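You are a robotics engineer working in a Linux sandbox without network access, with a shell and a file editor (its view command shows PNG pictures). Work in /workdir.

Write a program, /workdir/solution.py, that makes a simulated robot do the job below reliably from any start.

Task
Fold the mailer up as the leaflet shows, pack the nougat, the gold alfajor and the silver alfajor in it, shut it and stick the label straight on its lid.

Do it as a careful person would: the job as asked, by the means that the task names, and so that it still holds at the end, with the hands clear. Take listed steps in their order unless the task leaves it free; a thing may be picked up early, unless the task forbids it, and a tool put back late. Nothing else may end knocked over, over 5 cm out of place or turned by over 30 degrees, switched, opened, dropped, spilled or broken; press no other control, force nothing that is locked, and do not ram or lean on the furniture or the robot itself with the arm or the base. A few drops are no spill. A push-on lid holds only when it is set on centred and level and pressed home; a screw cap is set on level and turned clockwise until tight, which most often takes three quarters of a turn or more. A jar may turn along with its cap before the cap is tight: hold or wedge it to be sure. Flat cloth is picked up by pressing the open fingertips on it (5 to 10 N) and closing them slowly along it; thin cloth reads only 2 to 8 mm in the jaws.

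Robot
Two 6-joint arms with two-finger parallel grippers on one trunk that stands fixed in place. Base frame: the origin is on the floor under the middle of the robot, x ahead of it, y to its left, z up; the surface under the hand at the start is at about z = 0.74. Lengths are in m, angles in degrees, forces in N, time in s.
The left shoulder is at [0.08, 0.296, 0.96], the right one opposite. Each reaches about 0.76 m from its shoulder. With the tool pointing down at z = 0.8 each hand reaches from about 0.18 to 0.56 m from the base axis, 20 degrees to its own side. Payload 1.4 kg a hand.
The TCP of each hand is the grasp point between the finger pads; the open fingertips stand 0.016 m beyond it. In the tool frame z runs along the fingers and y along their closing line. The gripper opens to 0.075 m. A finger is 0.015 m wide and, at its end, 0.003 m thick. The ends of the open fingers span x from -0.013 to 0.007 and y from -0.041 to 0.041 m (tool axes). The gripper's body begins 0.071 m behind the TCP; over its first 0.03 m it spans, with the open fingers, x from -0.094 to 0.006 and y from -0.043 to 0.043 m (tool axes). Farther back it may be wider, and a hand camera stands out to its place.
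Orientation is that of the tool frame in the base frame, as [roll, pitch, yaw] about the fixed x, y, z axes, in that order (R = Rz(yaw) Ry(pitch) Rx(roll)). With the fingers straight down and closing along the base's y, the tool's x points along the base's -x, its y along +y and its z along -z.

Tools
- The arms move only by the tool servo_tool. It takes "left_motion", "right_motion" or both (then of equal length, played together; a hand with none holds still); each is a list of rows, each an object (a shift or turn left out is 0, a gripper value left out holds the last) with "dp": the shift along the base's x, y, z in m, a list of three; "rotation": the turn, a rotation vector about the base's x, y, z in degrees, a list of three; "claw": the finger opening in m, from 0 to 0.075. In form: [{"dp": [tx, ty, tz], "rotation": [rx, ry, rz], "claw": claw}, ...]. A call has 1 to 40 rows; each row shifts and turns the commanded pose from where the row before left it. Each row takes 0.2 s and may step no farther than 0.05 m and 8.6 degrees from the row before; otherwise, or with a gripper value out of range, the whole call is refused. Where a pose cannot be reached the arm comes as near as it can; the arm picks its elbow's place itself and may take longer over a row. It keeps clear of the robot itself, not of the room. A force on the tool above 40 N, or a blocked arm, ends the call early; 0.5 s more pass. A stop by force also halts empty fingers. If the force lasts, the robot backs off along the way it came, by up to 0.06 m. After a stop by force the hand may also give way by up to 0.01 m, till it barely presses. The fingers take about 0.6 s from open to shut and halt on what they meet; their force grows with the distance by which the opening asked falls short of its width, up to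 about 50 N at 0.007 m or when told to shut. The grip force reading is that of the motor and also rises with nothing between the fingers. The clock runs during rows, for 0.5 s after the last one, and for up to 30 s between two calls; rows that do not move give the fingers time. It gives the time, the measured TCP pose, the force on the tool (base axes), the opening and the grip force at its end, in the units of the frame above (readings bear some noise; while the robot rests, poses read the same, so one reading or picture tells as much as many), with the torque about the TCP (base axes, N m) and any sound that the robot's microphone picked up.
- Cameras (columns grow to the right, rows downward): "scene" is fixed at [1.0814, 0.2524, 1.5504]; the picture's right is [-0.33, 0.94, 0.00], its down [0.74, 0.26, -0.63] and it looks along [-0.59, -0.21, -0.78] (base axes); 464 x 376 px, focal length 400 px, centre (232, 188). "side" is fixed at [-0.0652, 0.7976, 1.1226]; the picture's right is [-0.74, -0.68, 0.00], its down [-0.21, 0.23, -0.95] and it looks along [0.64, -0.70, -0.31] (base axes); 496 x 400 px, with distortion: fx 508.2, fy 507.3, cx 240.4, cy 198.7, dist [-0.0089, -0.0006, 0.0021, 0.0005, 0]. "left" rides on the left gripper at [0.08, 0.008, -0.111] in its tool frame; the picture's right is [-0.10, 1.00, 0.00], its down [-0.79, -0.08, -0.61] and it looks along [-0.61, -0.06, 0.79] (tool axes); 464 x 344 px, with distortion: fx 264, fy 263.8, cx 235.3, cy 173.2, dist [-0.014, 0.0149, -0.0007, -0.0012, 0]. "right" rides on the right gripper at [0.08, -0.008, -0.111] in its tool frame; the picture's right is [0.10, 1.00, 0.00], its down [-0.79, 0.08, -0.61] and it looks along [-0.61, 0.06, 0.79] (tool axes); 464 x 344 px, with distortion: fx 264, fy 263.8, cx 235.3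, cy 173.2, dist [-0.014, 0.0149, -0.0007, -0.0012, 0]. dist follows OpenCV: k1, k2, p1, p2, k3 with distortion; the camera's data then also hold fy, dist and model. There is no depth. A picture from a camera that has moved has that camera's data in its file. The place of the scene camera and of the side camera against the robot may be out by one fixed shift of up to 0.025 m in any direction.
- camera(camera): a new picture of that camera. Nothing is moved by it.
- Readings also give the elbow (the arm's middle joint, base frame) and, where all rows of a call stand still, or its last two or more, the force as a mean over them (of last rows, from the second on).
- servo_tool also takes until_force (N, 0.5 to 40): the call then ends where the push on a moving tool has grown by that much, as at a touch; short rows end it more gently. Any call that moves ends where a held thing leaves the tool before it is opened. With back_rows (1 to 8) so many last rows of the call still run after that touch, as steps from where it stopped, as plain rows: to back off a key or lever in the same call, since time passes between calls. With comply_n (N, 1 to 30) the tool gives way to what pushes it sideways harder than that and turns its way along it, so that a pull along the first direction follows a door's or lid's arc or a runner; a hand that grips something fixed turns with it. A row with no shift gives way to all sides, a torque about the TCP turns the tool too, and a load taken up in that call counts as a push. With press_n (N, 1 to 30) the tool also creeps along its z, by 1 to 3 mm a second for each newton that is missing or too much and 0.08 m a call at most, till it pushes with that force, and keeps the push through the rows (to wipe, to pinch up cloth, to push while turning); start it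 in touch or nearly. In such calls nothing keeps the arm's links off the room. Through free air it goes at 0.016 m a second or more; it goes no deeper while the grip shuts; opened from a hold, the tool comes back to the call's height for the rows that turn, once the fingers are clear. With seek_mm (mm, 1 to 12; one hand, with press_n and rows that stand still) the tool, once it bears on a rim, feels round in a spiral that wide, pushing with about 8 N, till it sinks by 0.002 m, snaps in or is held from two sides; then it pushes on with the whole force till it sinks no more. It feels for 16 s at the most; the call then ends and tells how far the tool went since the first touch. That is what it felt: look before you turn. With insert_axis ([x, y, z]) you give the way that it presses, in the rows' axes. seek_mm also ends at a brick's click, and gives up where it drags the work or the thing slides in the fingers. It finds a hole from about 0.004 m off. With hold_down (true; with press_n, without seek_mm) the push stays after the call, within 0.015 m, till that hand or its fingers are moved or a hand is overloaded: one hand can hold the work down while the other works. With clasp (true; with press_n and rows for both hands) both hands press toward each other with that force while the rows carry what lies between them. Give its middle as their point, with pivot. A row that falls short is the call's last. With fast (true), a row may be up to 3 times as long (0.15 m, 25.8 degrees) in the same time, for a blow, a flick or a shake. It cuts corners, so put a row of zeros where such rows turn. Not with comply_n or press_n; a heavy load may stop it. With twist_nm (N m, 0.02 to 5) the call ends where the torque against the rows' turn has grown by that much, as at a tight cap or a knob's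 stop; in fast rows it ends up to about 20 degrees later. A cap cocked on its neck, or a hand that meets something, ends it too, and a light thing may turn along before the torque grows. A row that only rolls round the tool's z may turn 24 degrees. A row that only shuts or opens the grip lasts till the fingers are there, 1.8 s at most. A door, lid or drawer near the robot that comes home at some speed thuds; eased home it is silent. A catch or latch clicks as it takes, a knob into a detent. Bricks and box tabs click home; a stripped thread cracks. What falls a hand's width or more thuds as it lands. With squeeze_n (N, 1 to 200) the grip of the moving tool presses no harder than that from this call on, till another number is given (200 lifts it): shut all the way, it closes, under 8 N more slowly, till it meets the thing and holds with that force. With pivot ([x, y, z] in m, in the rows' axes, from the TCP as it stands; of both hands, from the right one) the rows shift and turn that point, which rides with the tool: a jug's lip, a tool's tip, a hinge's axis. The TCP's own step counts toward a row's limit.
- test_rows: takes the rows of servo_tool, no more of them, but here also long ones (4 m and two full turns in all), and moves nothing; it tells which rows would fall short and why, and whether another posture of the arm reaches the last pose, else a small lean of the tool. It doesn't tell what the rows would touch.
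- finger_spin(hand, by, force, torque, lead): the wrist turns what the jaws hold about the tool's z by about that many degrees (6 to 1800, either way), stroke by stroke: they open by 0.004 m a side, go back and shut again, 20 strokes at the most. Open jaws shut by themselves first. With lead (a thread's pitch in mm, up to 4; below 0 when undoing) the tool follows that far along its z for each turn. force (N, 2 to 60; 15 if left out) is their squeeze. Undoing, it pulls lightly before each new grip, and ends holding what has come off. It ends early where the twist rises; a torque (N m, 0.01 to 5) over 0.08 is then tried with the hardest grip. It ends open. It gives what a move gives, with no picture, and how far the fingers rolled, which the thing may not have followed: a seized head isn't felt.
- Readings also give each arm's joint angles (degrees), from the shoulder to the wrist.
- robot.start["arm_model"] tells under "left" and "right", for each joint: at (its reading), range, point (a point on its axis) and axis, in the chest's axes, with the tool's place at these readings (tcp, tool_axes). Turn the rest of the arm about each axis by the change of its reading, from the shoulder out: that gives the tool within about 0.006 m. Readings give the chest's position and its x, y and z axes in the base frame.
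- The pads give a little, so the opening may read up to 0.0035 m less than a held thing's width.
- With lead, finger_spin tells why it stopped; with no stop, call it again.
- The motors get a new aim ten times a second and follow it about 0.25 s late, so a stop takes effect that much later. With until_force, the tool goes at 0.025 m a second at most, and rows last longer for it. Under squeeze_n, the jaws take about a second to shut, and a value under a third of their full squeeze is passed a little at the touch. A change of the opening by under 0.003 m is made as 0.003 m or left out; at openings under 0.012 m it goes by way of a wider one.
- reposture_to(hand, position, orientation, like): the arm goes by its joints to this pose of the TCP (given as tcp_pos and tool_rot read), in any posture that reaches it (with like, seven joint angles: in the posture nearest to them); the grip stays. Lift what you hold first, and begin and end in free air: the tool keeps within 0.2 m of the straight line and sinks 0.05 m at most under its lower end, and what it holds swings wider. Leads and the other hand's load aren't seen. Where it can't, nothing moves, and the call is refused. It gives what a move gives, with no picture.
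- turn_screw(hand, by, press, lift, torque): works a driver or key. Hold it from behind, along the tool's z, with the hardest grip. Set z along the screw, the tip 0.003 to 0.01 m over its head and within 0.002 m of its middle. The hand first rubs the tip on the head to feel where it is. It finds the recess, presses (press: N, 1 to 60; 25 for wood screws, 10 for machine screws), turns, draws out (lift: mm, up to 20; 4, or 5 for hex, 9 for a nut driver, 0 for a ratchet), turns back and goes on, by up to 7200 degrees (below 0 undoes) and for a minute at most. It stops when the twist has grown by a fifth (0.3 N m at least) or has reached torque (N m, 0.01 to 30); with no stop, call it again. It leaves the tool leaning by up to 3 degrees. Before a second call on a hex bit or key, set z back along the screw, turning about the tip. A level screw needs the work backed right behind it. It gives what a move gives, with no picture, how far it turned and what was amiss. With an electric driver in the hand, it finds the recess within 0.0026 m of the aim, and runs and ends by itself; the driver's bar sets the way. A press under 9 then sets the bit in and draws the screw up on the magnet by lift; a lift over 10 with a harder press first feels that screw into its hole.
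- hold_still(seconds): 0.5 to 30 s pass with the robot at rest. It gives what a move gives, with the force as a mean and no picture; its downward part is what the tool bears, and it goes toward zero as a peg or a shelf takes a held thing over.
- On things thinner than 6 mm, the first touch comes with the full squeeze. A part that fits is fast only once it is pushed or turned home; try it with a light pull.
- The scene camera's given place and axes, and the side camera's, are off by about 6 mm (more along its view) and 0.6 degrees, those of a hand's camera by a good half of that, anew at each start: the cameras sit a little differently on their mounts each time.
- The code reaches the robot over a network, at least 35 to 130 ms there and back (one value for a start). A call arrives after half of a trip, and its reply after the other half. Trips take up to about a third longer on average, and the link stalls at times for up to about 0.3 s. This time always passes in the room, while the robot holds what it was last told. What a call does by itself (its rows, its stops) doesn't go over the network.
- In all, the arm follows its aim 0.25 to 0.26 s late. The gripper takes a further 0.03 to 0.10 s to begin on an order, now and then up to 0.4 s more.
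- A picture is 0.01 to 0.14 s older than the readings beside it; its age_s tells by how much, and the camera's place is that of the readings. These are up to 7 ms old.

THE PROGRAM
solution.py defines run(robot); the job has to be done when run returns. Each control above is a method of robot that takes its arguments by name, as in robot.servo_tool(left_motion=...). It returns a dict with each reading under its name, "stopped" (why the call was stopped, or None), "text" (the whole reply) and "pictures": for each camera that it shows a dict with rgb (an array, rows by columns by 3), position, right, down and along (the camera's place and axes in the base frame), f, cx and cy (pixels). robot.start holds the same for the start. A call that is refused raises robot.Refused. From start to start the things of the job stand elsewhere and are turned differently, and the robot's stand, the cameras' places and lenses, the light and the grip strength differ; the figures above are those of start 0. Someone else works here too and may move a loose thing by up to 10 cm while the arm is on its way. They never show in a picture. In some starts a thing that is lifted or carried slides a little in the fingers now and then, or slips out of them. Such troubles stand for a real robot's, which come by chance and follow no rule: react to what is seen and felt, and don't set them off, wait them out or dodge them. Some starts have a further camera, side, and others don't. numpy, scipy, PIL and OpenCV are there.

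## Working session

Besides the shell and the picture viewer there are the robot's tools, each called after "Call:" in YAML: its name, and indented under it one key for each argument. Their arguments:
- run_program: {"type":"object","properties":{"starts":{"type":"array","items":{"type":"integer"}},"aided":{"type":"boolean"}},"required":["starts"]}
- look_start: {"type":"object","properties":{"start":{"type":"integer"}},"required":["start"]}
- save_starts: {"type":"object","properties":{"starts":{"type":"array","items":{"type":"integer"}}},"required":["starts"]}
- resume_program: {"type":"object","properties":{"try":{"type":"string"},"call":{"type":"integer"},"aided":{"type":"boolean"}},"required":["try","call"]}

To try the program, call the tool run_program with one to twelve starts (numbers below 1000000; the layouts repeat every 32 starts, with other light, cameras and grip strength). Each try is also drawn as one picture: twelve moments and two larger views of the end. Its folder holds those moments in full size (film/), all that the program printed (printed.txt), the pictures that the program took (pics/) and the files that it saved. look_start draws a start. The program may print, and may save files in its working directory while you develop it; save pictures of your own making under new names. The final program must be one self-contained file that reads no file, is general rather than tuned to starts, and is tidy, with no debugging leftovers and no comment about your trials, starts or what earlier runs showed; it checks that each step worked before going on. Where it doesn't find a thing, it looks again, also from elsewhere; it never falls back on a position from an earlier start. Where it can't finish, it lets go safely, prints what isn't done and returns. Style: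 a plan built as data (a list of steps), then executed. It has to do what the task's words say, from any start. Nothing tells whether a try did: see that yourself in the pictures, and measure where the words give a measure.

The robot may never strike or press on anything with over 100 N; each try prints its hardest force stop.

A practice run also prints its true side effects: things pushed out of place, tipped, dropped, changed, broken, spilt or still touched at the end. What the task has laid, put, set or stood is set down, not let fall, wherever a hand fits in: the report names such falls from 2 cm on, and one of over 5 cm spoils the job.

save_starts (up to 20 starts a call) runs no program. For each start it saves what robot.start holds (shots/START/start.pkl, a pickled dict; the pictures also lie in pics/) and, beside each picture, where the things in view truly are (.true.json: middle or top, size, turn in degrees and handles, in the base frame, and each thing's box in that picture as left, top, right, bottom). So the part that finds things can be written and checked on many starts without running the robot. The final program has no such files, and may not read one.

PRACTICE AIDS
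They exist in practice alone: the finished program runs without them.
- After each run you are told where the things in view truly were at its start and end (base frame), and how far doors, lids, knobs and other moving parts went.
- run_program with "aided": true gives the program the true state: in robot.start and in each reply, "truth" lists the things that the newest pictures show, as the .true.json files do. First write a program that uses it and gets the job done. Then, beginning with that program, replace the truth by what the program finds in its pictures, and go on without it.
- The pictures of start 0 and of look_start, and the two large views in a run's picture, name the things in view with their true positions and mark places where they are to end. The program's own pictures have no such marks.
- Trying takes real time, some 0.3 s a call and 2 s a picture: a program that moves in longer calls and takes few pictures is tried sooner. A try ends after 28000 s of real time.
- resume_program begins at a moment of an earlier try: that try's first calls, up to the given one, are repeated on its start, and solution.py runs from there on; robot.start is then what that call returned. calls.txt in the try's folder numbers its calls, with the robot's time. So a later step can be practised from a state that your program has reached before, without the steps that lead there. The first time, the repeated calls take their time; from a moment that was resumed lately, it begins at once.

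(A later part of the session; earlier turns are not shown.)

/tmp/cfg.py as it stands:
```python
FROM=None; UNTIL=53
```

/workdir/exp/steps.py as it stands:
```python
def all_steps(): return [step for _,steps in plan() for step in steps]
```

```bash
cd /workdir; ls; wc -l src/*.py; cat go.sh final.sh
```

```text
build.sh
dev.py
devhead.py
exp
final.sh
go.sh
lay.py
lg.sh
mont.py
pics
runs
seq.py
shots
solution.py
src
start0
up.py
v
   191 src/a_geom.py
   143 src/b_model.py
   322 src/c_vision.py
   149 src/c_wares.py
   314 src/d_robot.py
    91 src/e_calib.py
   188 src/f_plan.py
   264 src/g_job.py
   570 src/h_fold.py
   154 src/i_pack.py
   250 src/j_shut.py
   193 src/k_label.py
   101 src/m_plan.py
  2930 total
#!/bin/bash
# go.sh UNTIL [RUN STATE] : build the driver
cd /workdir
if [ -z "$2" ]; then echo "FROM=None; UNTIL=$1" > /tmp/cfg.py; else echo "FROM=('$2','$3'); UNTIL=$1" > /tmp/cfg.py; grep -H "== saved $3 " runs/$2_start*/log.txt; fi
echo "$EXTRA" >> /tmp/cfg.py
./build.sh exp/steps.py /tmp/cfg.py exp/drive.py
#!/bin/bash
# final.sh : the program without development lines
cd /workdir; cat src/*.py | grep -v '#dev$' | python3 -c "
import sys,re
s=sys.stdin.read(); s=re.sub(r'\n{4,}','\n\n\n',s); sys.stdout.write(s)" > solution.py
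python3 - <<'PY'
import ast,builtins,re
s=open('/workdir/solution.py').read(); t=ast.parse(s)
names=[n for n in ast.walk(t) if isinstance(n,ast.Name)]
stored={n.id for n in names if not isinstance(n.ctx,ast.Load)}|{a.arg for n in ast.walk(t) if isinstance(n,ast.arguments) for a in n.args+n.kwonlyargs+[x for x in (n.vararg,n.kwarg) if x]}
defs={n.name for n in ast.walk(t) if isinstance(n,(ast.FunctionDef,ast.ClassDef))}
imps={(a.asname or a.name) for n in ast.walk(t) if isinstance(n,(ast.Import,ast.ImportFrom)) for a in n.names}
exc={n.name for n in ast.walk(t) if isinstance(n,ast.ExceptHandler)}
loaded={n.id for n in names if isinstance(n.ctx,ast.Load)}; attrs={n.attr for n in ast.walk(t) if isinstance(n,ast.Attribute) and isinstance(n.ctx,ast.Load)}
print('undefined',loaded-stored-defs-imps-exc-set(dir(builtins)))
print('unused',sorted((defs|imps|stored)-loaded-attrs-{'run','__init__','__getitem__','_'}))
print('unread attrs',sorted({n.attr for n in ast.walk(t) if isinstance(n,ast.Attribute) and isinstance(n.ctx,ast.Store)}-attrs))
for f in ast.walk(t):
    if isinstance(f,ast.FunctionDef):
        st={n.id for n in ast.walk(f) if isinstance(n,ast.Name) and isinstance(n.ctx,ast.Store)}; ld={n.id for n in ast.walk(f) if isinstance(n,ast.Name) and isinstance(n.ctx,ast.Load)}
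        if st-ld-{'_'}: print('local unused',f.name,st-ld-{'_'})
print(len(s.split('\n')),'lines', 'dev' in re.findall(r'#(\w+)',s))
PY
```

```bash
cd /workdir; cat src/k_label.py
```

```text
# ---------------------------------------------------------------- the label
# Its x points from the end that the fingers hold to the far one.

LABEL_OVER_BOX = LOOKS["label"]._replace(ground="bare", turns=(-12, 0, 12))
UPRIGHT_RANGES = {"heading": (-140, 140), "pitch": (-10, 10, 32), "roll": (-28, 0, 28)}
LAYING_RANGES = {"slope": (6, 8, 22), **UPRIGHT_RANGES}


def upright(job, p):
    return facing(yaw_of(job.mailer.frame) + p["heading"], p["pitch"], p["roll"])


def label_place(mailer, turn):
    return mailer.frame @ pose((0.002, -0.021, HEIGHT + CARD / 2), rot(EZ, turn))


def dab(point, axes):
    """The shut fingertips press the label on at a point."""
    spot = foremost(axes, -EZ)
    return Stop(tool_at(point, axes, spot), 0.0, -6 * EZ, ("lid",), spot)


def laying(job, p, hand, grip, turn):
    """The moments in which a label, held with this grip, is laid on the lid and held down while the fingers leave it."""
    place, other, axes = label_place(job.mailer, turn), job.other(hand), upright(job, p)
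    held = Stop(place @ turn_about(EX * LABEL_LENGTH / 2, EY, p["slope"]) @ np.linalg.inv(grip), 0.0, touch=("lid", "front"))
    loose, down = held.but(EZ * 0.003, claw=0.008), dab(apply(place, EX * (LABEL_LENGTH / 2 - 0.013)), axes)
    light, watching = down.but(force=NO_FORCE), Stop(looking_at(place[:3, 3] + EZ * 0.05, axes, 0.11, 0.3), 0.0)
    stops = [("start", {hand: held.but(EZ * 0.045), other: watching}), ("near", {hand: held.but(EZ * 0.03), other: light.but(EZ * 0.075)}),
             ("near", {hand: held.but(EZ * 0.014), other: light.but(EZ * 0.03)}), ("lay", {hand: held}), ("press", {other: light}), ("press", {other: down}),
             ("loose", {hand: loose}), ("out", {hand: loose.back(0.045)}), ("leave", {other: light}), ("leave", {other: light.but(EZ * 0.04)})]
    return [Moment(phase, job.mailer, stop) for phase, stop in stops]


def label_holder(job):
    return next((hand for hand in job.rig.hands.values() if hand.carries), None)


class Inspect(Action):
    """Takes a close look at the label on its feeder."""

    seen = False

    def done(self, job):
        return self.seen

    def ways(self, job):
        return [(job.rig.right,), (job.rig.left,)]

    def ranges(self, job, hand):
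        return UPRIGHT_RANGES

    def look(self, job):
        pass

    def script(self, job, p, hand):
        return [Moment("start", job.mailer, {hand: Stop(looking_at(job.label[:3, 3], upright(job, p), 0.11, 0.3), 0.0)})]

    def run(self, job, script, hand):
        job.find("label")
        self.seen = True


class Peel(Action):
    """Pinches the end of the label that juts out from the feeder, with a grip that also serves to lay it, and lifts it off."""

    tries, bite, misses = 4, 0.015, 0
    name = "label"  #dev

    def done(self, job):
        return label_holder(job) is not None

    def ways(self, job):
        return [(hand, flip, turn) for hand in (job.rig.right, job.rig.left) for turn in (0, 180) for flip in (1, -1)]

    def ranges(self, job, *way):
        return {"aim": (-92, 92), "dip": (6, 8, 30), "v": (-0.015, 0, 0.015), **LAYING_RANGES}

    def held(self, p, flip, dip):
        """The tool's pose in the label's frame."""
        tip = np.stack(np.broadcast_arrays(self.bite - LABEL_LENGTH / 2 - 0.007 * np.abs(np.sin(np.radians(p["aim"]))), p["v"], 0), -1)
        return tool_at(tip, rot(EZ, p["aim"]) @ rot(EY, dip) @ np.array([flip * EY, flip * EZ, EX]).T, EZ * TIP)

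    def script(self, job, p, hand, flip, turn):
        around = Stop(job.label @ self.held(p, flip, p["dip"]), 0.018 + 0.035 * np.tan(np.radians(p["dip"])), touch=("label feeder",))
        shut, along = around.but(claw=0.0), job.label[:3, 0]
        stops = [("start", around.but(-along * 0.03)), ("around", around), ("shut", shut), ("lift", shut.but(EZ * 0.02 - along * 0.003)), ("lift", shut.but(EZ * 0.07 - along * 0.015))]
        later = laying(job, p, hand, np.linalg.inv(self.held(p, flip, 0 * p["dip"])), turn)
        return [Moment(phase, job.mailer, {hand: stop}) for phase, stop in stops] + [Moment("later", job.mailer, later[k].stops) for k in (0, 3, 5, 7)]

    def run(self, job, script, hand, flip, turn):
        rig, label, around = job.rig, Thing("label", job.label), stop_of(script, "around", hand)
        for back in (0, 0.004, 0.008):
            rig.move({hand: around.but(-job.label[:3, 0] * back)}, 0.04)
            rig.settle([hand], 0.001, 2)
            rig.move({hand: Stop(hand.goal, 0.0)}, 0.02, rest=5)
            trace("  opening", hand.opening)  #dev
            if hand.opening < 0.0012:
                break
            rig.grip(hand, around.claw)
        grip = inv(hand.tool()) @ job.label
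        bend = np.cross(grip[:3, 2], EY * np.sign(grip[1, 2]))
        grip = turn_about(EZ * TIP, bend, math.degrees(math.asin(np.linalg.norm(bend)))) @ grip
        if label.fits(hand.opening):
            job.play(script, "lift", 0.04, jaws=False)
        if label.fits(hand.opening):
            hand.carries, hand.grip = label, pose(grip[:3, 3] * (1, 0, 1), grip[:3, :3])
        else:
            rig.grip(hand, around.claw)
            rig.move({hand: script[0].stops[hand]}, 0.04)
            self.bite += 0.002
            Inspect().perform(job)


class Stick(Action):
    """Lays the label on the lid. The other hand holds its far end down while the fingers let go of the near one."""

    name = "label"  #dev

    def done(self, job):
        return label_holder(job) is None

    def ways(self, job):
        return [(label_holder(job), turn) for turn in (0, 180)]

    def ranges(self, job, *way):
        return LAYING_RANGES

    def look(self, job):
        job.look()
        hand = label_holder(job)
        score, found = spot(job.views(), LABEL_OVER_BOX, hand.tool() @ hand.grip, (0.02, 0.02))
        show_find(job, "label", score, found)  #dev
        if score > job.SURE:
            hand.grip = inv(hand.tool()) @ found

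    def script(self, job, p, hand, turn):
        return laying(job, p, hand, hand.grip, turn)

    def run(self, job, script, hand, turn):
        rig = job.rig
        job.play(script, "near", 0.06)
        rig.settle([hand], 0.001, 3)
        job.play(script, "lay", 0.02)
        job.play(script, "press", 0.03)
        rig.wait(1.0)
        job.play(script, "loose", 0.02)
        job.play(script, "out", 0.03)
        hand.carries = None
        job.play(script, "leave", 0.06)


class Smooth(Action):
    """Presses the label on all over with a fingertip, after a look at how it lies."""

    DABS = [(0, 0), (-0.017, 0), (0.017, 0), (0.034, 0.019), (0, 0.019), (-0.034, 0.019), (-0.034, -0.019), (0, -0.019), (0.034, -0.019)]
    place, pressed = None, False
    name = "label"  #dev

    def done(self, job):
        return self.pressed

    def ways(self, job):
        return [(job.rig.left,), (job.rig.right,)]

    def ranges(self, job, hand):
        return UPRIGHT_RANGES

    def look(self, job):
        job.look()
        score, found = spot(job.views(), LABEL_OVER_BOX, label_place(job.mailer, 0), (0.025, 0.04))
        show_find(job, "label", score, found)  #dev
        self.place = found if score > job.SURE else None

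    def script(self, job, p, hand):
        place, axes = label_place(job.mailer, 0) if self.place is None else self.place, upright(job, p)
        stops = [("start", Stop(looking_at(label_place(job.mailer, 0)[:3, 3], axes, 0.11, 0.3), 0.0))]
        for u, v in self.DABS:
            down = dab(apply(place, (u, v, 0)), axes)
            light = down.but(force=NO_FORCE)
            stops += [("dab", stop) for stop in (light.but(EZ * 0.015), light, down, down, down, light, light.but(EZ * 0.015))]
        return [Moment(phase, job.mailer, {hand: stop}) for phase, stop in stops + [("dab", light.but(EZ * 0.06))]]

    def run(self, job, script, hand):
        if self.place is None:
            return
        job.play(script, "dab", 0.045)
        askew = wrap(yaw_of(self.place) - yaw_of(job.mailer.frame), 180)
        self.pressed = True
        if abs(askew) > 6:
            print(f"The label lies {abs(askew):.0f} degrees askew.")
```

```bash
cd /workdir; grep -n UNFINISHED runs/075*/log.txt | cut -c1-220; grep -n "opening" runs/07[2-5]*/log.txt | cut -c1-200 | head -40
```

```text
runs/075_start192/log.txt:347:UNFINISHED 23 the step Roll did not work
runs/075_start192/log.txt:416:UNFINISHED 23 the step Roll did not work
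runs/075_start192/log.txt:505:UNFINISHED 23 the step Roll did not work
runs/075_start195/log.txt:118:UNFINISHED 11 the hands cannot get at it
runs/075_start195/log.txt:134:UNFINISHED 11 the hands cannot get at it
runs/075_start195/log.txt:149:UNFINISHED 11 the hands cannot get at it
runs/075_start197/log.txt:405:UNFINISHED 37 the step Pick did not work
runs/075_start198/log.txt:479:UNFINISHED 23 the step Roll did not work
runs/075_start198/log.txt:786:UNFINISHED 23 the step Roll did not work
runs/075_start198/log.txt:1037:UNFINISHED 23 the step Roll did not work
runs/075_start201/log.txt:439:UNFINISHED 23 the step Roll did not work
runs/075_start201/log.txt:679:UNFINISHED 23 the step Roll did not work
runs/075_start201/log.txt:908:UNFINISHED 23 the step Roll did not work
runs/075_start203/log.txt:390:UNFINISHED 23 the step Roll did not work
runs/075_start203/log.txt:441:UNFINISHED 23 the step Roll did not work
runs/075_start203/log.txt:508:UNFINISHED 23 the step Roll did not work
runs/075_start205/log.txt:270:UNFINISHED 19 the step Roll did not work
runs/075_start205/log.txt:384:UNFINISHED 19 the hands cannot get at it
runs/075_start205/log.txt:457:UNFINISHED 19 the step Roll did not work
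runs/075_start215/log.txt:477:UNFINISHED 48 the step Tuck did not work
runs/075_start215/log.txt:535:UNFINISHED 48 the step Tuck did not work
runs/075_start215/log.txt:547:UNFINISHED 48 the hands cannot get at it
runs/075_start222/log.txt:393:UNFINISHED 23 the step Roll did not work
runs/075_start222/log.txt:588:UNFINISHED 23 the step Roll did not work
runs/075_start222/log.txt:735:UNFINISHED 23 the step Roll did not work
runs/073_start160/log.txt:36:  opening 0.0707 0.075
runs/073_start160/log.txt:38:  opening 0.068
runs/073_start160/log.txt:45:  opening 0.064 0.07408405464751219
runs/073_start160/log.txt:49:  opening 0.0559
runs/073_start162/log.txt:44:  opening 0.0696 0.075
runs/073_start162/log.txt:46:  opening 0.0691
runs/073_start162/log.txt:55:  opening 0.0646 0.07337250582659663
runs/073_start162/log.txt:57:  opening 0.0566
runs/073_start162/log.txt:66:  opening 0.0024
runs/073_start162/log.txt:80:  opening 0.0019
runs/073_start162/log.txt:94:  opening 0.0019
runs/073_start162/log.txt:106:  opening 0.0413 0.0578
runs/073_start162/log.txt:108:  opening 0.0362
runs/073_start162/log.txt:115:  opening 0.041 0.057798164084266496
runs/073_start162/log.txt:117:  opening 0.0353
runs/073_start162/log.txt:124:  opening 0.0504 0.05741103589664004
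runs/073_start162/log.txt:126:  opening 0.0372
runs/073_start162/log.txt:133:  opening 0.0264 0.0481486199098798
runs/073_start162/log.txt:135:  opening 0.0259
runs/073_start162/log.txt:144:  opening 0.0022
runs/073_start162/log.txt:156:  opening 0.0514 0.0578
runs/073_start162/log.txt:158:  opening 0.0413
runs/073_start162/log.txt:165:  opening 0.0437 0.05141871495992698
runs/073_start162/log.txt:167:  opening 0.036
runs/073_start162/log.txt:176:  opening 0.0019
runs/073_start162/log.txt:192:  opening 0.0022
runs/073_start162/log.txt:206:  opening 0.0019
runs/073_start162/log.txt:307:  opening 0.0384 6.5
runs/073_start162/log.txt:325:  opening 0.0 42.0
runs/073_start162/log.txt:333:  opening 0.0545 2.8
runs/073_start168/log.txt:36:  opening 0.0694 0.075
runs/073_start168/log.txt:38:  opening 0.0691
runs/073_start168/log.txt:45:  opening 0.0666 0.07485065307943173
runs/073_start168/log.txt:47:  opening 0.0541
runs/073_start168/log.txt:56:  opening 0.0022
runs/073_start168/log.txt:70:  opening 0.0019
runs/073_start168/log.txt:82:  opening 0.0019
runs/073_start168/log.txt:94:  opening 0.0394 0.0578
runs/073_start168/log.txt:100:  opening 0.0362 0.0578
runs/073_start168/log.txt:106:  opening 0.0506 0.0578
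```

```bash
cd /workdir; cat src/g_job.py src/m_plan.py exp/drive.py exp/steps.py
```

```text
# ---------------------------------------------------------------- the job's state

class Thing:
    """A loose thing that is to be packed, or the label."""

    def __init__(self, name, frame):
        self.name, self.frame, self.halves = name, frame, LOOKS[name].halves
        self.round = self.halves[0] == self.halves[1]

    def fits(self, opening):
        """Whether jaws that are this far open may be holding it."""
        return 0.0001 < opening < 0.0012 if self.name == "label" else abs(opening - 2 * self.halves[1]) < 0.007


def lying(x, y, yaw):
    """The frame of the mailer on the table."""
    return pose(np.stack(np.broadcast_arrays(x, y, TABLE + CARD / 2), -1), rot(EZ, yaw))


class Job:
    """What is known of the mailer and the things round it, and the moves that every step needs."""

    SURE = 0.33

    def __init__(self, rig):
        self.rig, self.mailer, self.label, self.corner = rig, None, None, None
        self.fixtures = {"trunk": TRUNK}
        self.things, self.packed, self.kept, self.rounds = {}, {}, [], []

    def other(self, hand):
        return self.rig.left if hand is self.rig.right else self.rig.right

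    def solids(self, ignored=()):
        """What stands on the table or lies in the box, as boxes by name."""
        solids = {**self.fixtures, **{name: (thing.frame, thing.halves) for name, thing in self.things.items()},
                  **{name: (self.mailer.frame @ thing.frame, thing.halves) for name, thing in self.packed.items()}}
        return {name: solid for name, solid in solids.items() if name not in ignored}

    def inside(self, points):
        """How far points are from the table's near edge and its left end."""
        return np.minimum(points[..., 0] - self.corner[0], self.corner[1] - points[..., 1])

    def park(self):
        """Parks the hands that keep hold of nothing, and returns them."""
        free = [hand for hand in self.rig.hands.values() if hand not in self.kept]
        self.travel({hand: parked(hand) for hand in free if np.linalg.norm(gap(hand.goal, parked(hand).tool)) > 0.01})
        return free

    def views(self):
        return [self.rig.view(name) for name in self.rig.fixed[:1] + list(SIDES)]

    def seek(self, name, views, middle=TABLE_MIDDLE, halves=(0.33, 0.54)):
        """Takes the place of the label or a thing from these views. Tells whether they show it."""
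        look, known = LOOKS[name], {**self.solids((name,)), **solids_of(self.mailer)}
        views = [copy.deepcopy(view) for view in views]
        for view in views:
            view.hide_solids(solid for other, solid in known.items() if other not in ("trunk", "leaflet") and not other.startswith(name))
        score, top = spot(views, look, pose((*middle[:2], TABLE + look.top)), halves)
        show_find(self, name, score, top)  #dev
        if score > self.SURE and name == "label":
            self.label, self.fixtures["label feeder"] = top, (top @ pose((0.041, 0, -look.top / 2)), vec(0.06, 0.06, look.top / 2))
        elif score > self.SURE:
            self.things[name] = Thing(name, top @ pose(-EZ * look.top / 2))
        return score > self.SURE

    def find(self, name):
        """Looks for the label or a thing where it last was, and failing that all over the table."""
        last = self.label if name == "label" else self.things[name].frame
        if not (self.seek(name, self.views(), last[:3, 3], (0.13, 0.13)) or self.seek(name, survey(self.rig, self.park()))):
            raise Unfinished(f"the {name} is not to be seen")

    def rest(self, thing, place):
        """The frame, in that of the mailer, in which a thing comes to lie when it is let down at a place in the box."""
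        under = [other.frame[2, 3] + other.halves[2] for other in self.packed.values()
                 if distances(vec(*place[:2, 3], other.frame[2, 3]), {other: (other.frame, other.halves)})[0] < thing.halves[1] - 0.01]
        return pose((*place[:2, 3], max(under + [CARD / 2]) + thing.halves[2]), rot(EZ, yaw_of(place)))

    def check_grip(self, hand, undisturbed=True):
        """If a hand has lost what it carried, lifts it clear, looks where the thing has got to and raises Unfinished."""
        if hand.carries and not undisturbed:
            self.rig.wait(2.0)
        if hand.carries is None or hand.carries.fits(hand.opening):
            return
        name, place, hand.carries = hand.carries.name, hand.tool() @ hand.grip, None
        self.rig.move({hand: Stop(hand.goal, 0.02).but(EZ * max(TABLE + 0.13 - hand.goal[2, 3], 0))}, 0.08, squeeze_n=200)
        if name != "label":
            self.retrieve(name, place[:2, 3])
        raise Unfinished(f"the {name} slips from the fingers")

    def retrieve(self, name, place):
        """Finds a thing that fell at a place. If that was over the box and it is not on the table, it lies in the box, at a height that is not counted on."""
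        height = LOOKS[name].halves[2]
        self.things[name] = Thing(name, pose((*place, TABLE + height)))
        margin = 0 if self.seek(name, survey(self.rig, self.park())) else 0.06
        u, v, _ = apply(inv(self.mailer.frame), self.things[name].frame[:3, 3])
        if abs(u) < HALF_DEPTH + margin and abs(v) < HALF_WIDTH + margin:
            self.packed[name] = Thing(self.things.pop(name).name, pose((u, v, -height)))

    def follow(self, motion):
        """Takes the mailer to have slid over the table with a hand."""
        frame = motion @ self.mailer.frame
        self.mailer = Mailer(lying(*frame[:2, 3], yaw_of(frame)), self.mailer.angles)

    def look(self, unsure=None, shift=0.006, turn=2.0, reach=16):
        """Brings the mailer's place and creases up to date; unsure gives creases and the angles that they may have."""
        views = self.views()

        def fitted(mailer, *doubts):
            slack = {name: 2.5 for name in NAMES[1:] if abs(mailer[name]) > 1}
            for name, angles in (unsure or {}).items():
                expected, slack[name] = mailer[name], 8
                mailer = min((mailer.folded({name: angle}) for angle in [expected, *angles]),
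                             key=lambda shape: mismatch(views, shape) + 3e-6 * abs(shape[name] - expected))
            return Fit([copy.copy(view) for view in views], mailer, *doubts[:2], slack).run(doubts[2])

        fit = fitted(self.mailer, shift, turn, reach)
        if fit.share() < 0.45:
            trace("  relocating", fit.agreement)  #dev
            fit = max(fit, fitted(relocated(views, self.mailer), 0.012, 4, 24), key=Fit.share)
        self.mailer = fit.mailer
        report(self, fit)  #dev
        return fit

    def go(self, hand, stop, caution):
        """Takes one hand to a stop through free air. Tells whether it got there."""
        rig, way = self.rig, route(hand, stop, self.other(hand), {**self.solids(), **solids_of(self.mailer)}, caution)
        there = bool(way) and rig.move({hand: way}, 0.25, free=True, probe=True, jaws=hand.carries is None)
        if there and hand.adrift:
            rig.anchor(hand)
            rig.move({hand: stop}, 0.05, jaws=False)
        self.check_grip(hand, there)
        return there

    def travel(self, stops):
        """Takes the hands to these stops through free air, one after the other."""
        waiting = list(stops)
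        for caution in (0, 1, 1, 2, 0):
            waiting = [hand for hand in waiting if not self.go(hand, stops[hand], caution)]
            if not waiting:
                return
            aside = self.other(waiting[0])
            if caution and aside not in self.kept and self.go(aside, parked(aside), 0):
                waiting += [aside] if aside in stops and aside not in waiting else []
        raise Unfinished("no free way for the hands")

    def play(self, script, phases, speed, **options):
        """Runs the moments of these phases."""
        moments = [moment for moment in script if moment.phase in phases.split()]
        if phases in STEPWISE and len(moments) > 1:  #dev
            return all([self.play([moment], phases, speed, **options) for moment in moments])  #dev
        paths = {hand: [] for moment in moments for hand in moment.stops}
        for moment in moments:
            for hand, path in paths.items():
                path.append(moment.stops.get(hand, path[-1] if path else hand.held()))
        done = self.rig.move(paths, speed, **options)
        show_move(self, phases, paths)  #dev
        return done

    def plan(self, action):
        """The best way of doing an action: its tightness, its parameters and its hands."""
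        plans = []
        for way in action.ways(self):
            plans.append((*choose(lambda p: judge(action.script(self, p, *way), self.solids(action.ignores), self.kept), action.ranges(self, *way)), way))
            if plans[-1][1] < 0.65:
                break
        show_plan(self, action, plans, *min(plans, key=lambda plan: plan[0]))  #dev
        return min(plans, key=lambda plan: plan[0])[1:]

    def approach(self, action):
        """Plans an action, takes the hands to its start and looks again, until the plan still holds. Returns its script and its way."""
        for _ in range(4):
            worst, p, way = self.plan(action)
            if worst > 1.4:
                worst, p, way = self.plan(action)
            if worst > 1.4:
                raise Unfinished("the hands cannot get at it")
            starts = action.script(self, p, *way)[0].stops
            idle = [hand for hand in self.rig.hands.values() if hand not in starts and hand not in self.kept]
            self.travel({**{hand: parked(hand) for hand in idle if np.linalg.norm(gap(hand.goal, parked(hand).tool)) > 0.01}, **starts})
            action.look(self)
            script = action.script(self, p, *way)
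            if all(np.linalg.norm(gap(hand.goal, stop.tool) * (1, 1, 1, 0.1, 0.1, 0.1)) < 0.028 for hand, stop in script[0].stops.items()):
                return script, way
        raise Unfinished("things do not stay where they were seen")


class Action:
    """A step of the plan. It is performed until it is done, in one of its ways and with parameters chosen from its ranges."""

    tries, ignores = 3, ()

    def ways(self, job):
        return [()]

    def look(self, job):
        job.look()

    def perform(self, job):
        script, way = job.approach(self)
        self.run(job, script, *way)


def execute(job, step):
    for _ in range(step.tries):
        if step.done(job):
            return
        step.perform(job)
    if not step.done(job):
        raise Unfinished(f"the step {type(step).__name__} did not work")


class Calibrate(Action):
    """Finds the flat blank and uses it as the measure for both arms and all cameras."""

    tries, glanced = 4, False

    def done(self, job):
        return bool(job.rounds) and np.linalg.norm(gap(job.rounds[-1][0], job.mailer.frame)[:3]) < 0.045

    def perform(self, job):
        rig, hands = job.rig, list(job.rig.hands.values())
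        if job.mailer is None:
            views, self.glanced = survey(rig, hands) if self.glanced else job.views(), True
            frame = find_blank(views, TABLE + CARD / 2)
            if frame is None:
                return
            job.mailer = Fit(views, Mailer(frame), 0.03, 5).run().mailer
        seen, blank = [], job.mailer
        for hand in hands:
            rig.move({job.other(hand): parked(job.other(hand))}, 0.25, free=True)
            seen.append(sightings(rig, hand, blank))
        rig.move({hand: parked(hand) for hand in hands}, 0.25, free=True)
        rounds = job.rounds[-1:] + [(blank.frame, seen[0] + seen[1])]
        found, frame, misfit = solve_offsets(rig, rounds) if min(map(len, seen)) >= 3 else (None, None, np.inf)
        if misfit > 3:
            job.mailer, job.rounds = None, []
            return
        for hand, (offset, change) in found.items():
            hand.offset, hand.mount, hand.calibrated = offset, hand.mount @ change, True
        job.mailer, job.rounds, rig.fixed_pose = Mailer(lying(*frame[:2, 3], yaw_of(frame))), rounds, {}
        view = rig.view(rig.fixed[0])
        fit = Fit([view], job.mailer).run()
        trace(view.name, fit.agreement)  #dev
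        rig.fixed_pose[view.name] = (view.pose, fit.covariance[-6:, -6:] * 0.3 + np.diag([0.0002] * 6) ** 2)
        tie_truth(job)  #dev


class Survey(Action):
    """Finds the label on its feeder, the things to pack, the leaflet and the table's edges."""

    def done(self, job):
        return job.label is not None and len(job.things) == 3

    def perform(self, job):
        views = survey(job.rig, job.park())
        for name in LOOKS:
            job.seek(name, views)
        for view in views:
            view.hide_solids(solid for name, solid in job.fixtures.items() if name == "label feeder")
        job.corner, leaflet = find_bounds(views)
        trace("bounds", job.corner, leaflet)  #dev
        job.fixtures["leaflet"] = (pose((*leaflet, TABLE), rot(EY, 27)) @ pose((0.05, -0.21, 0.15)), vec(0.05, 0.21, 0.15))


# ---------------------------------------------------------------- the plan

def span(side, *values):
    return sorted(SIDES[side] * value for value in values)


def front_ear(side):
    name, spot = side + " front ear", ((-0.108, -0.102, -0.095), span(side, 0.1, 0.108, 0.118))
    return Carry(name, None, spot, span(side, -50, 0, 20), (0, 25), {name: FULL_FOLD}, 72, Press("base", (-0.03, 0.04), (-0.2, 0.2)))


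def back_ear(side):
    name, spot = side + " back ear", ((0.075, 0.088, 0.105), span(side, 0.095, 0.1, 0.105))
    return [Pry(name, (0.075, 0.085, 0.098), (56, 46, 38), 40), Carry(name, None, spot, span(side, -135, -90, -45), (22, 32), {name: FULL_FOLD}, 72)]


def back_wall(peak, enough, keep):
    """The left hand raises the back wall by its ear."""
    spot = ((0.085, 0.095, 0.105), (0.098, 0.103, 0.11))
    return Carry("left back ear", "left", spot, (-150, -45), (0,), {"back": peak, "left back ear": 88}, enough, keep=keep)


def packing(name, side, place):
    return [Move(Shift(wanted=(name, side))), Drag(name, side), Pick(name, side), Put(name, side, place)]


def plan():
    """The job's stages in their order, each with its steps."""
    return [
        ("find the mailer and the things round it", [Calibrate(), Survey()]),
        ("draw the blank within reach", [Slide(), Calibrate()]),
        ("crease the back wall's ears", [Slide(8), *back_ear("right"), *back_ear("left")]),
        ("fold the front wall up", [Slide(8), Pry("front", (0.025, 0.04, 0.06), (48, 40, 32), 42),
                                    Carry("front", "right left", ((-0.105, -0.09, -0.08), (-0.06, 0.06)), (-65, 0, 65), (22, 32), {"front": FULL_FOLD}, 72)]),
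        ("turn its ears in", [Slide(8), front_ear("left"), front_ear("right")]),
        ("fold the back wall up and roll the right side wall in", [Hold("right", Press("base", (-0.04, 0.03), (-0.22, -0.14))), back_wall(62, 22, False),
                                                                   back_wall(91, 80, True), Release("right"), Roll("right"), Release()]),
        ("roll the left side wall in", [Keep("right"), Shift((0.39, 0.165, 0), slack=4), Roll("left")]),
        ("bring the box before the robot", [Keep(), Shift(wanted=("nougat", "left")), Release()]),
        ("pack the nougat", packing("nougat", "left", (0.004, -0.036))),
        ("pack the gold alfajor", packing("gold alfajor", "right", (0.004, 0.022))),
        ("pack the silver alfajor", packing("silver alfajor", "right", (0.004, 0.022))),
        ("crease the flap", [Move(Shift()), Keep("right", (-0.025, -0.015, 0), (30, 45, 55), [Flap.PEAK]), Shift(), Flap(), Release()]),
        ("crease the wings", [Move(Shift()), Wings()]),
        ("lead the wings and the flap into the box and shut the lid", [Move(Shift()), Enter(), Tuck()]),
        ("lay the label on the lid", [Inspect(), Peel(), Stick()]),
        ("press the label on", [Smooth()]),
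    ]


def carry_out(job, steps, tries=4):
    """Executes the steps of a stage in their order. After a mishap the hands let go of the mailer and the stage starts over with a fresh look."""
    try:
        for step in steps:
            execute(job, step)
    except Unfinished:
        if tries == 1:
            raise
        start_over(job)
        carry_out(job, steps, tries - 1)


def start_over(job):
    execute(job, Release())
    if job.rounds:
        job.park()
        job.look(shift=0.02, turn=5, reach=32)


def stand_clear(job):
    """Sets down what the hands still carry, lets go of the mailer and parks the hands."""
    rig = job.rig
    for hand in rig.hands.values():
        if hand.carries:
            place = hand.carries.frame
            job.travel({hand: Stop(place @ inv(hand.grip)).but(EZ * 0.06)})
            rig.move({hand: Stop(hand.goal).but(-EZ * 0.058)}, 0.04, jaws=False)
            hand.carries = None
        if hand in job.kept or hand.goal[2, 3] < TABLE + 0.12:
            rig.move({hand: Stop(hand.goal)}, 0.05, jaws=False)
            rig.grip(hand, hand.opening + 0.012, squeeze_n=200)
            rig.move({hand: Stop(hand.goal).but(EZ * 0.07)}, 0.06)
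    job.kept = []
    if job.mailer:
        job.park()


def run(robot):
    job, stages = Job(Rig(robot)), plan()
    try:
        while stages:
            carry_out(job, stages[0][1])
            stages.pop(0)
    except (Unfinished, robot.Refused) as trouble:
        print(f"Stopped, as {trouble}. Not done: {'; '.join(name for name, _ in stages)}.")
    try:
        stand_clear(job)
    except (Unfinished, robot.Refused) as trouble:
        print(f"The hands are not parked, as {trouble}.")
FORCE=globals().get('FORCE',())
def run(robot):
    global LOG
    LOG=open('log.txt','w'); cv2.setNumThreads(1)
    STEPS=all_steps(); BEGIN=[]
    for _,steps in plan(): BEGIN+=[len(BEGIN)]*len(steps)
    if FROM is None:
        job=Job(Rig(Counted(robot))); k=0
    else:
        job=load(robot,'/workdir/runs/%s_start%d/state_%s.pkl'%(FROM[0],start_number(),FROM[1])); k=globals().get('FIRST') or int(FROM[1].rstrip('x'))
    if globals().get('PARK'): job.park(); save(job,'parked')
    mishaps={}; again=False
    while k<min(UNTIL,len(STEPS)):
        WATCH[:]=[getattr(STEPS[k],'name','')]; trace('STEP',k,type(STEPS[k]).__name__)
        try:
            if again: again=False; start_over(job)
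            if k in FORCE: STEPS[k].done(job); STEPS[k].perform(job)
            execute(job,STEPS[k])
        except Unfinished as e:
            trace('UNFINISHED',k,e); print('UNFINISHED',k,type(STEPS[k]).__name__,e); save(job,'u%d'%k)
            mishaps[BEGIN[k]]=mishaps.get(BEGIN[k],0)+1
            if mishaps[BEGIN[k]]<4: k=BEGIN[k]; again=True; continue
            shots(job); stand_clear(job); break
        except Exception:
            import traceback; trace(traceback.format_exc()); print(traceback.format_exc()[-700:]); shots(job); break
        k+=1; save(job,str(k))
    if k==len(STEPS): stand_clear(job); shots(job)
    print('reached',k,'sim %.0f real %.0f cpu %.0f'%(job.rig.reply['time'],time.time()-T0,time.process_time()))
def all_steps(): return [step for _,steps in plan() for step in steps]
```

```bash
cd /workdir; for d in runs/07[3-5]_start*; do awk -v d=$d '/^STEP/{p=($3=="Peel")} p&&/opening/{print d, $0}' $d/log.txt; done | cut -c1-120
```

```text
runs/073_start168   opening 0.0003
runs/075_start193   opening 0.0002
runs/075_start194   opening 0.0003
runs/075_start197   opening 0.0003
runs/075_start202   opening 0.0008awk: fatal: cannot open file `runs/074_start14/log.txt' for reading: No such file or directory
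```

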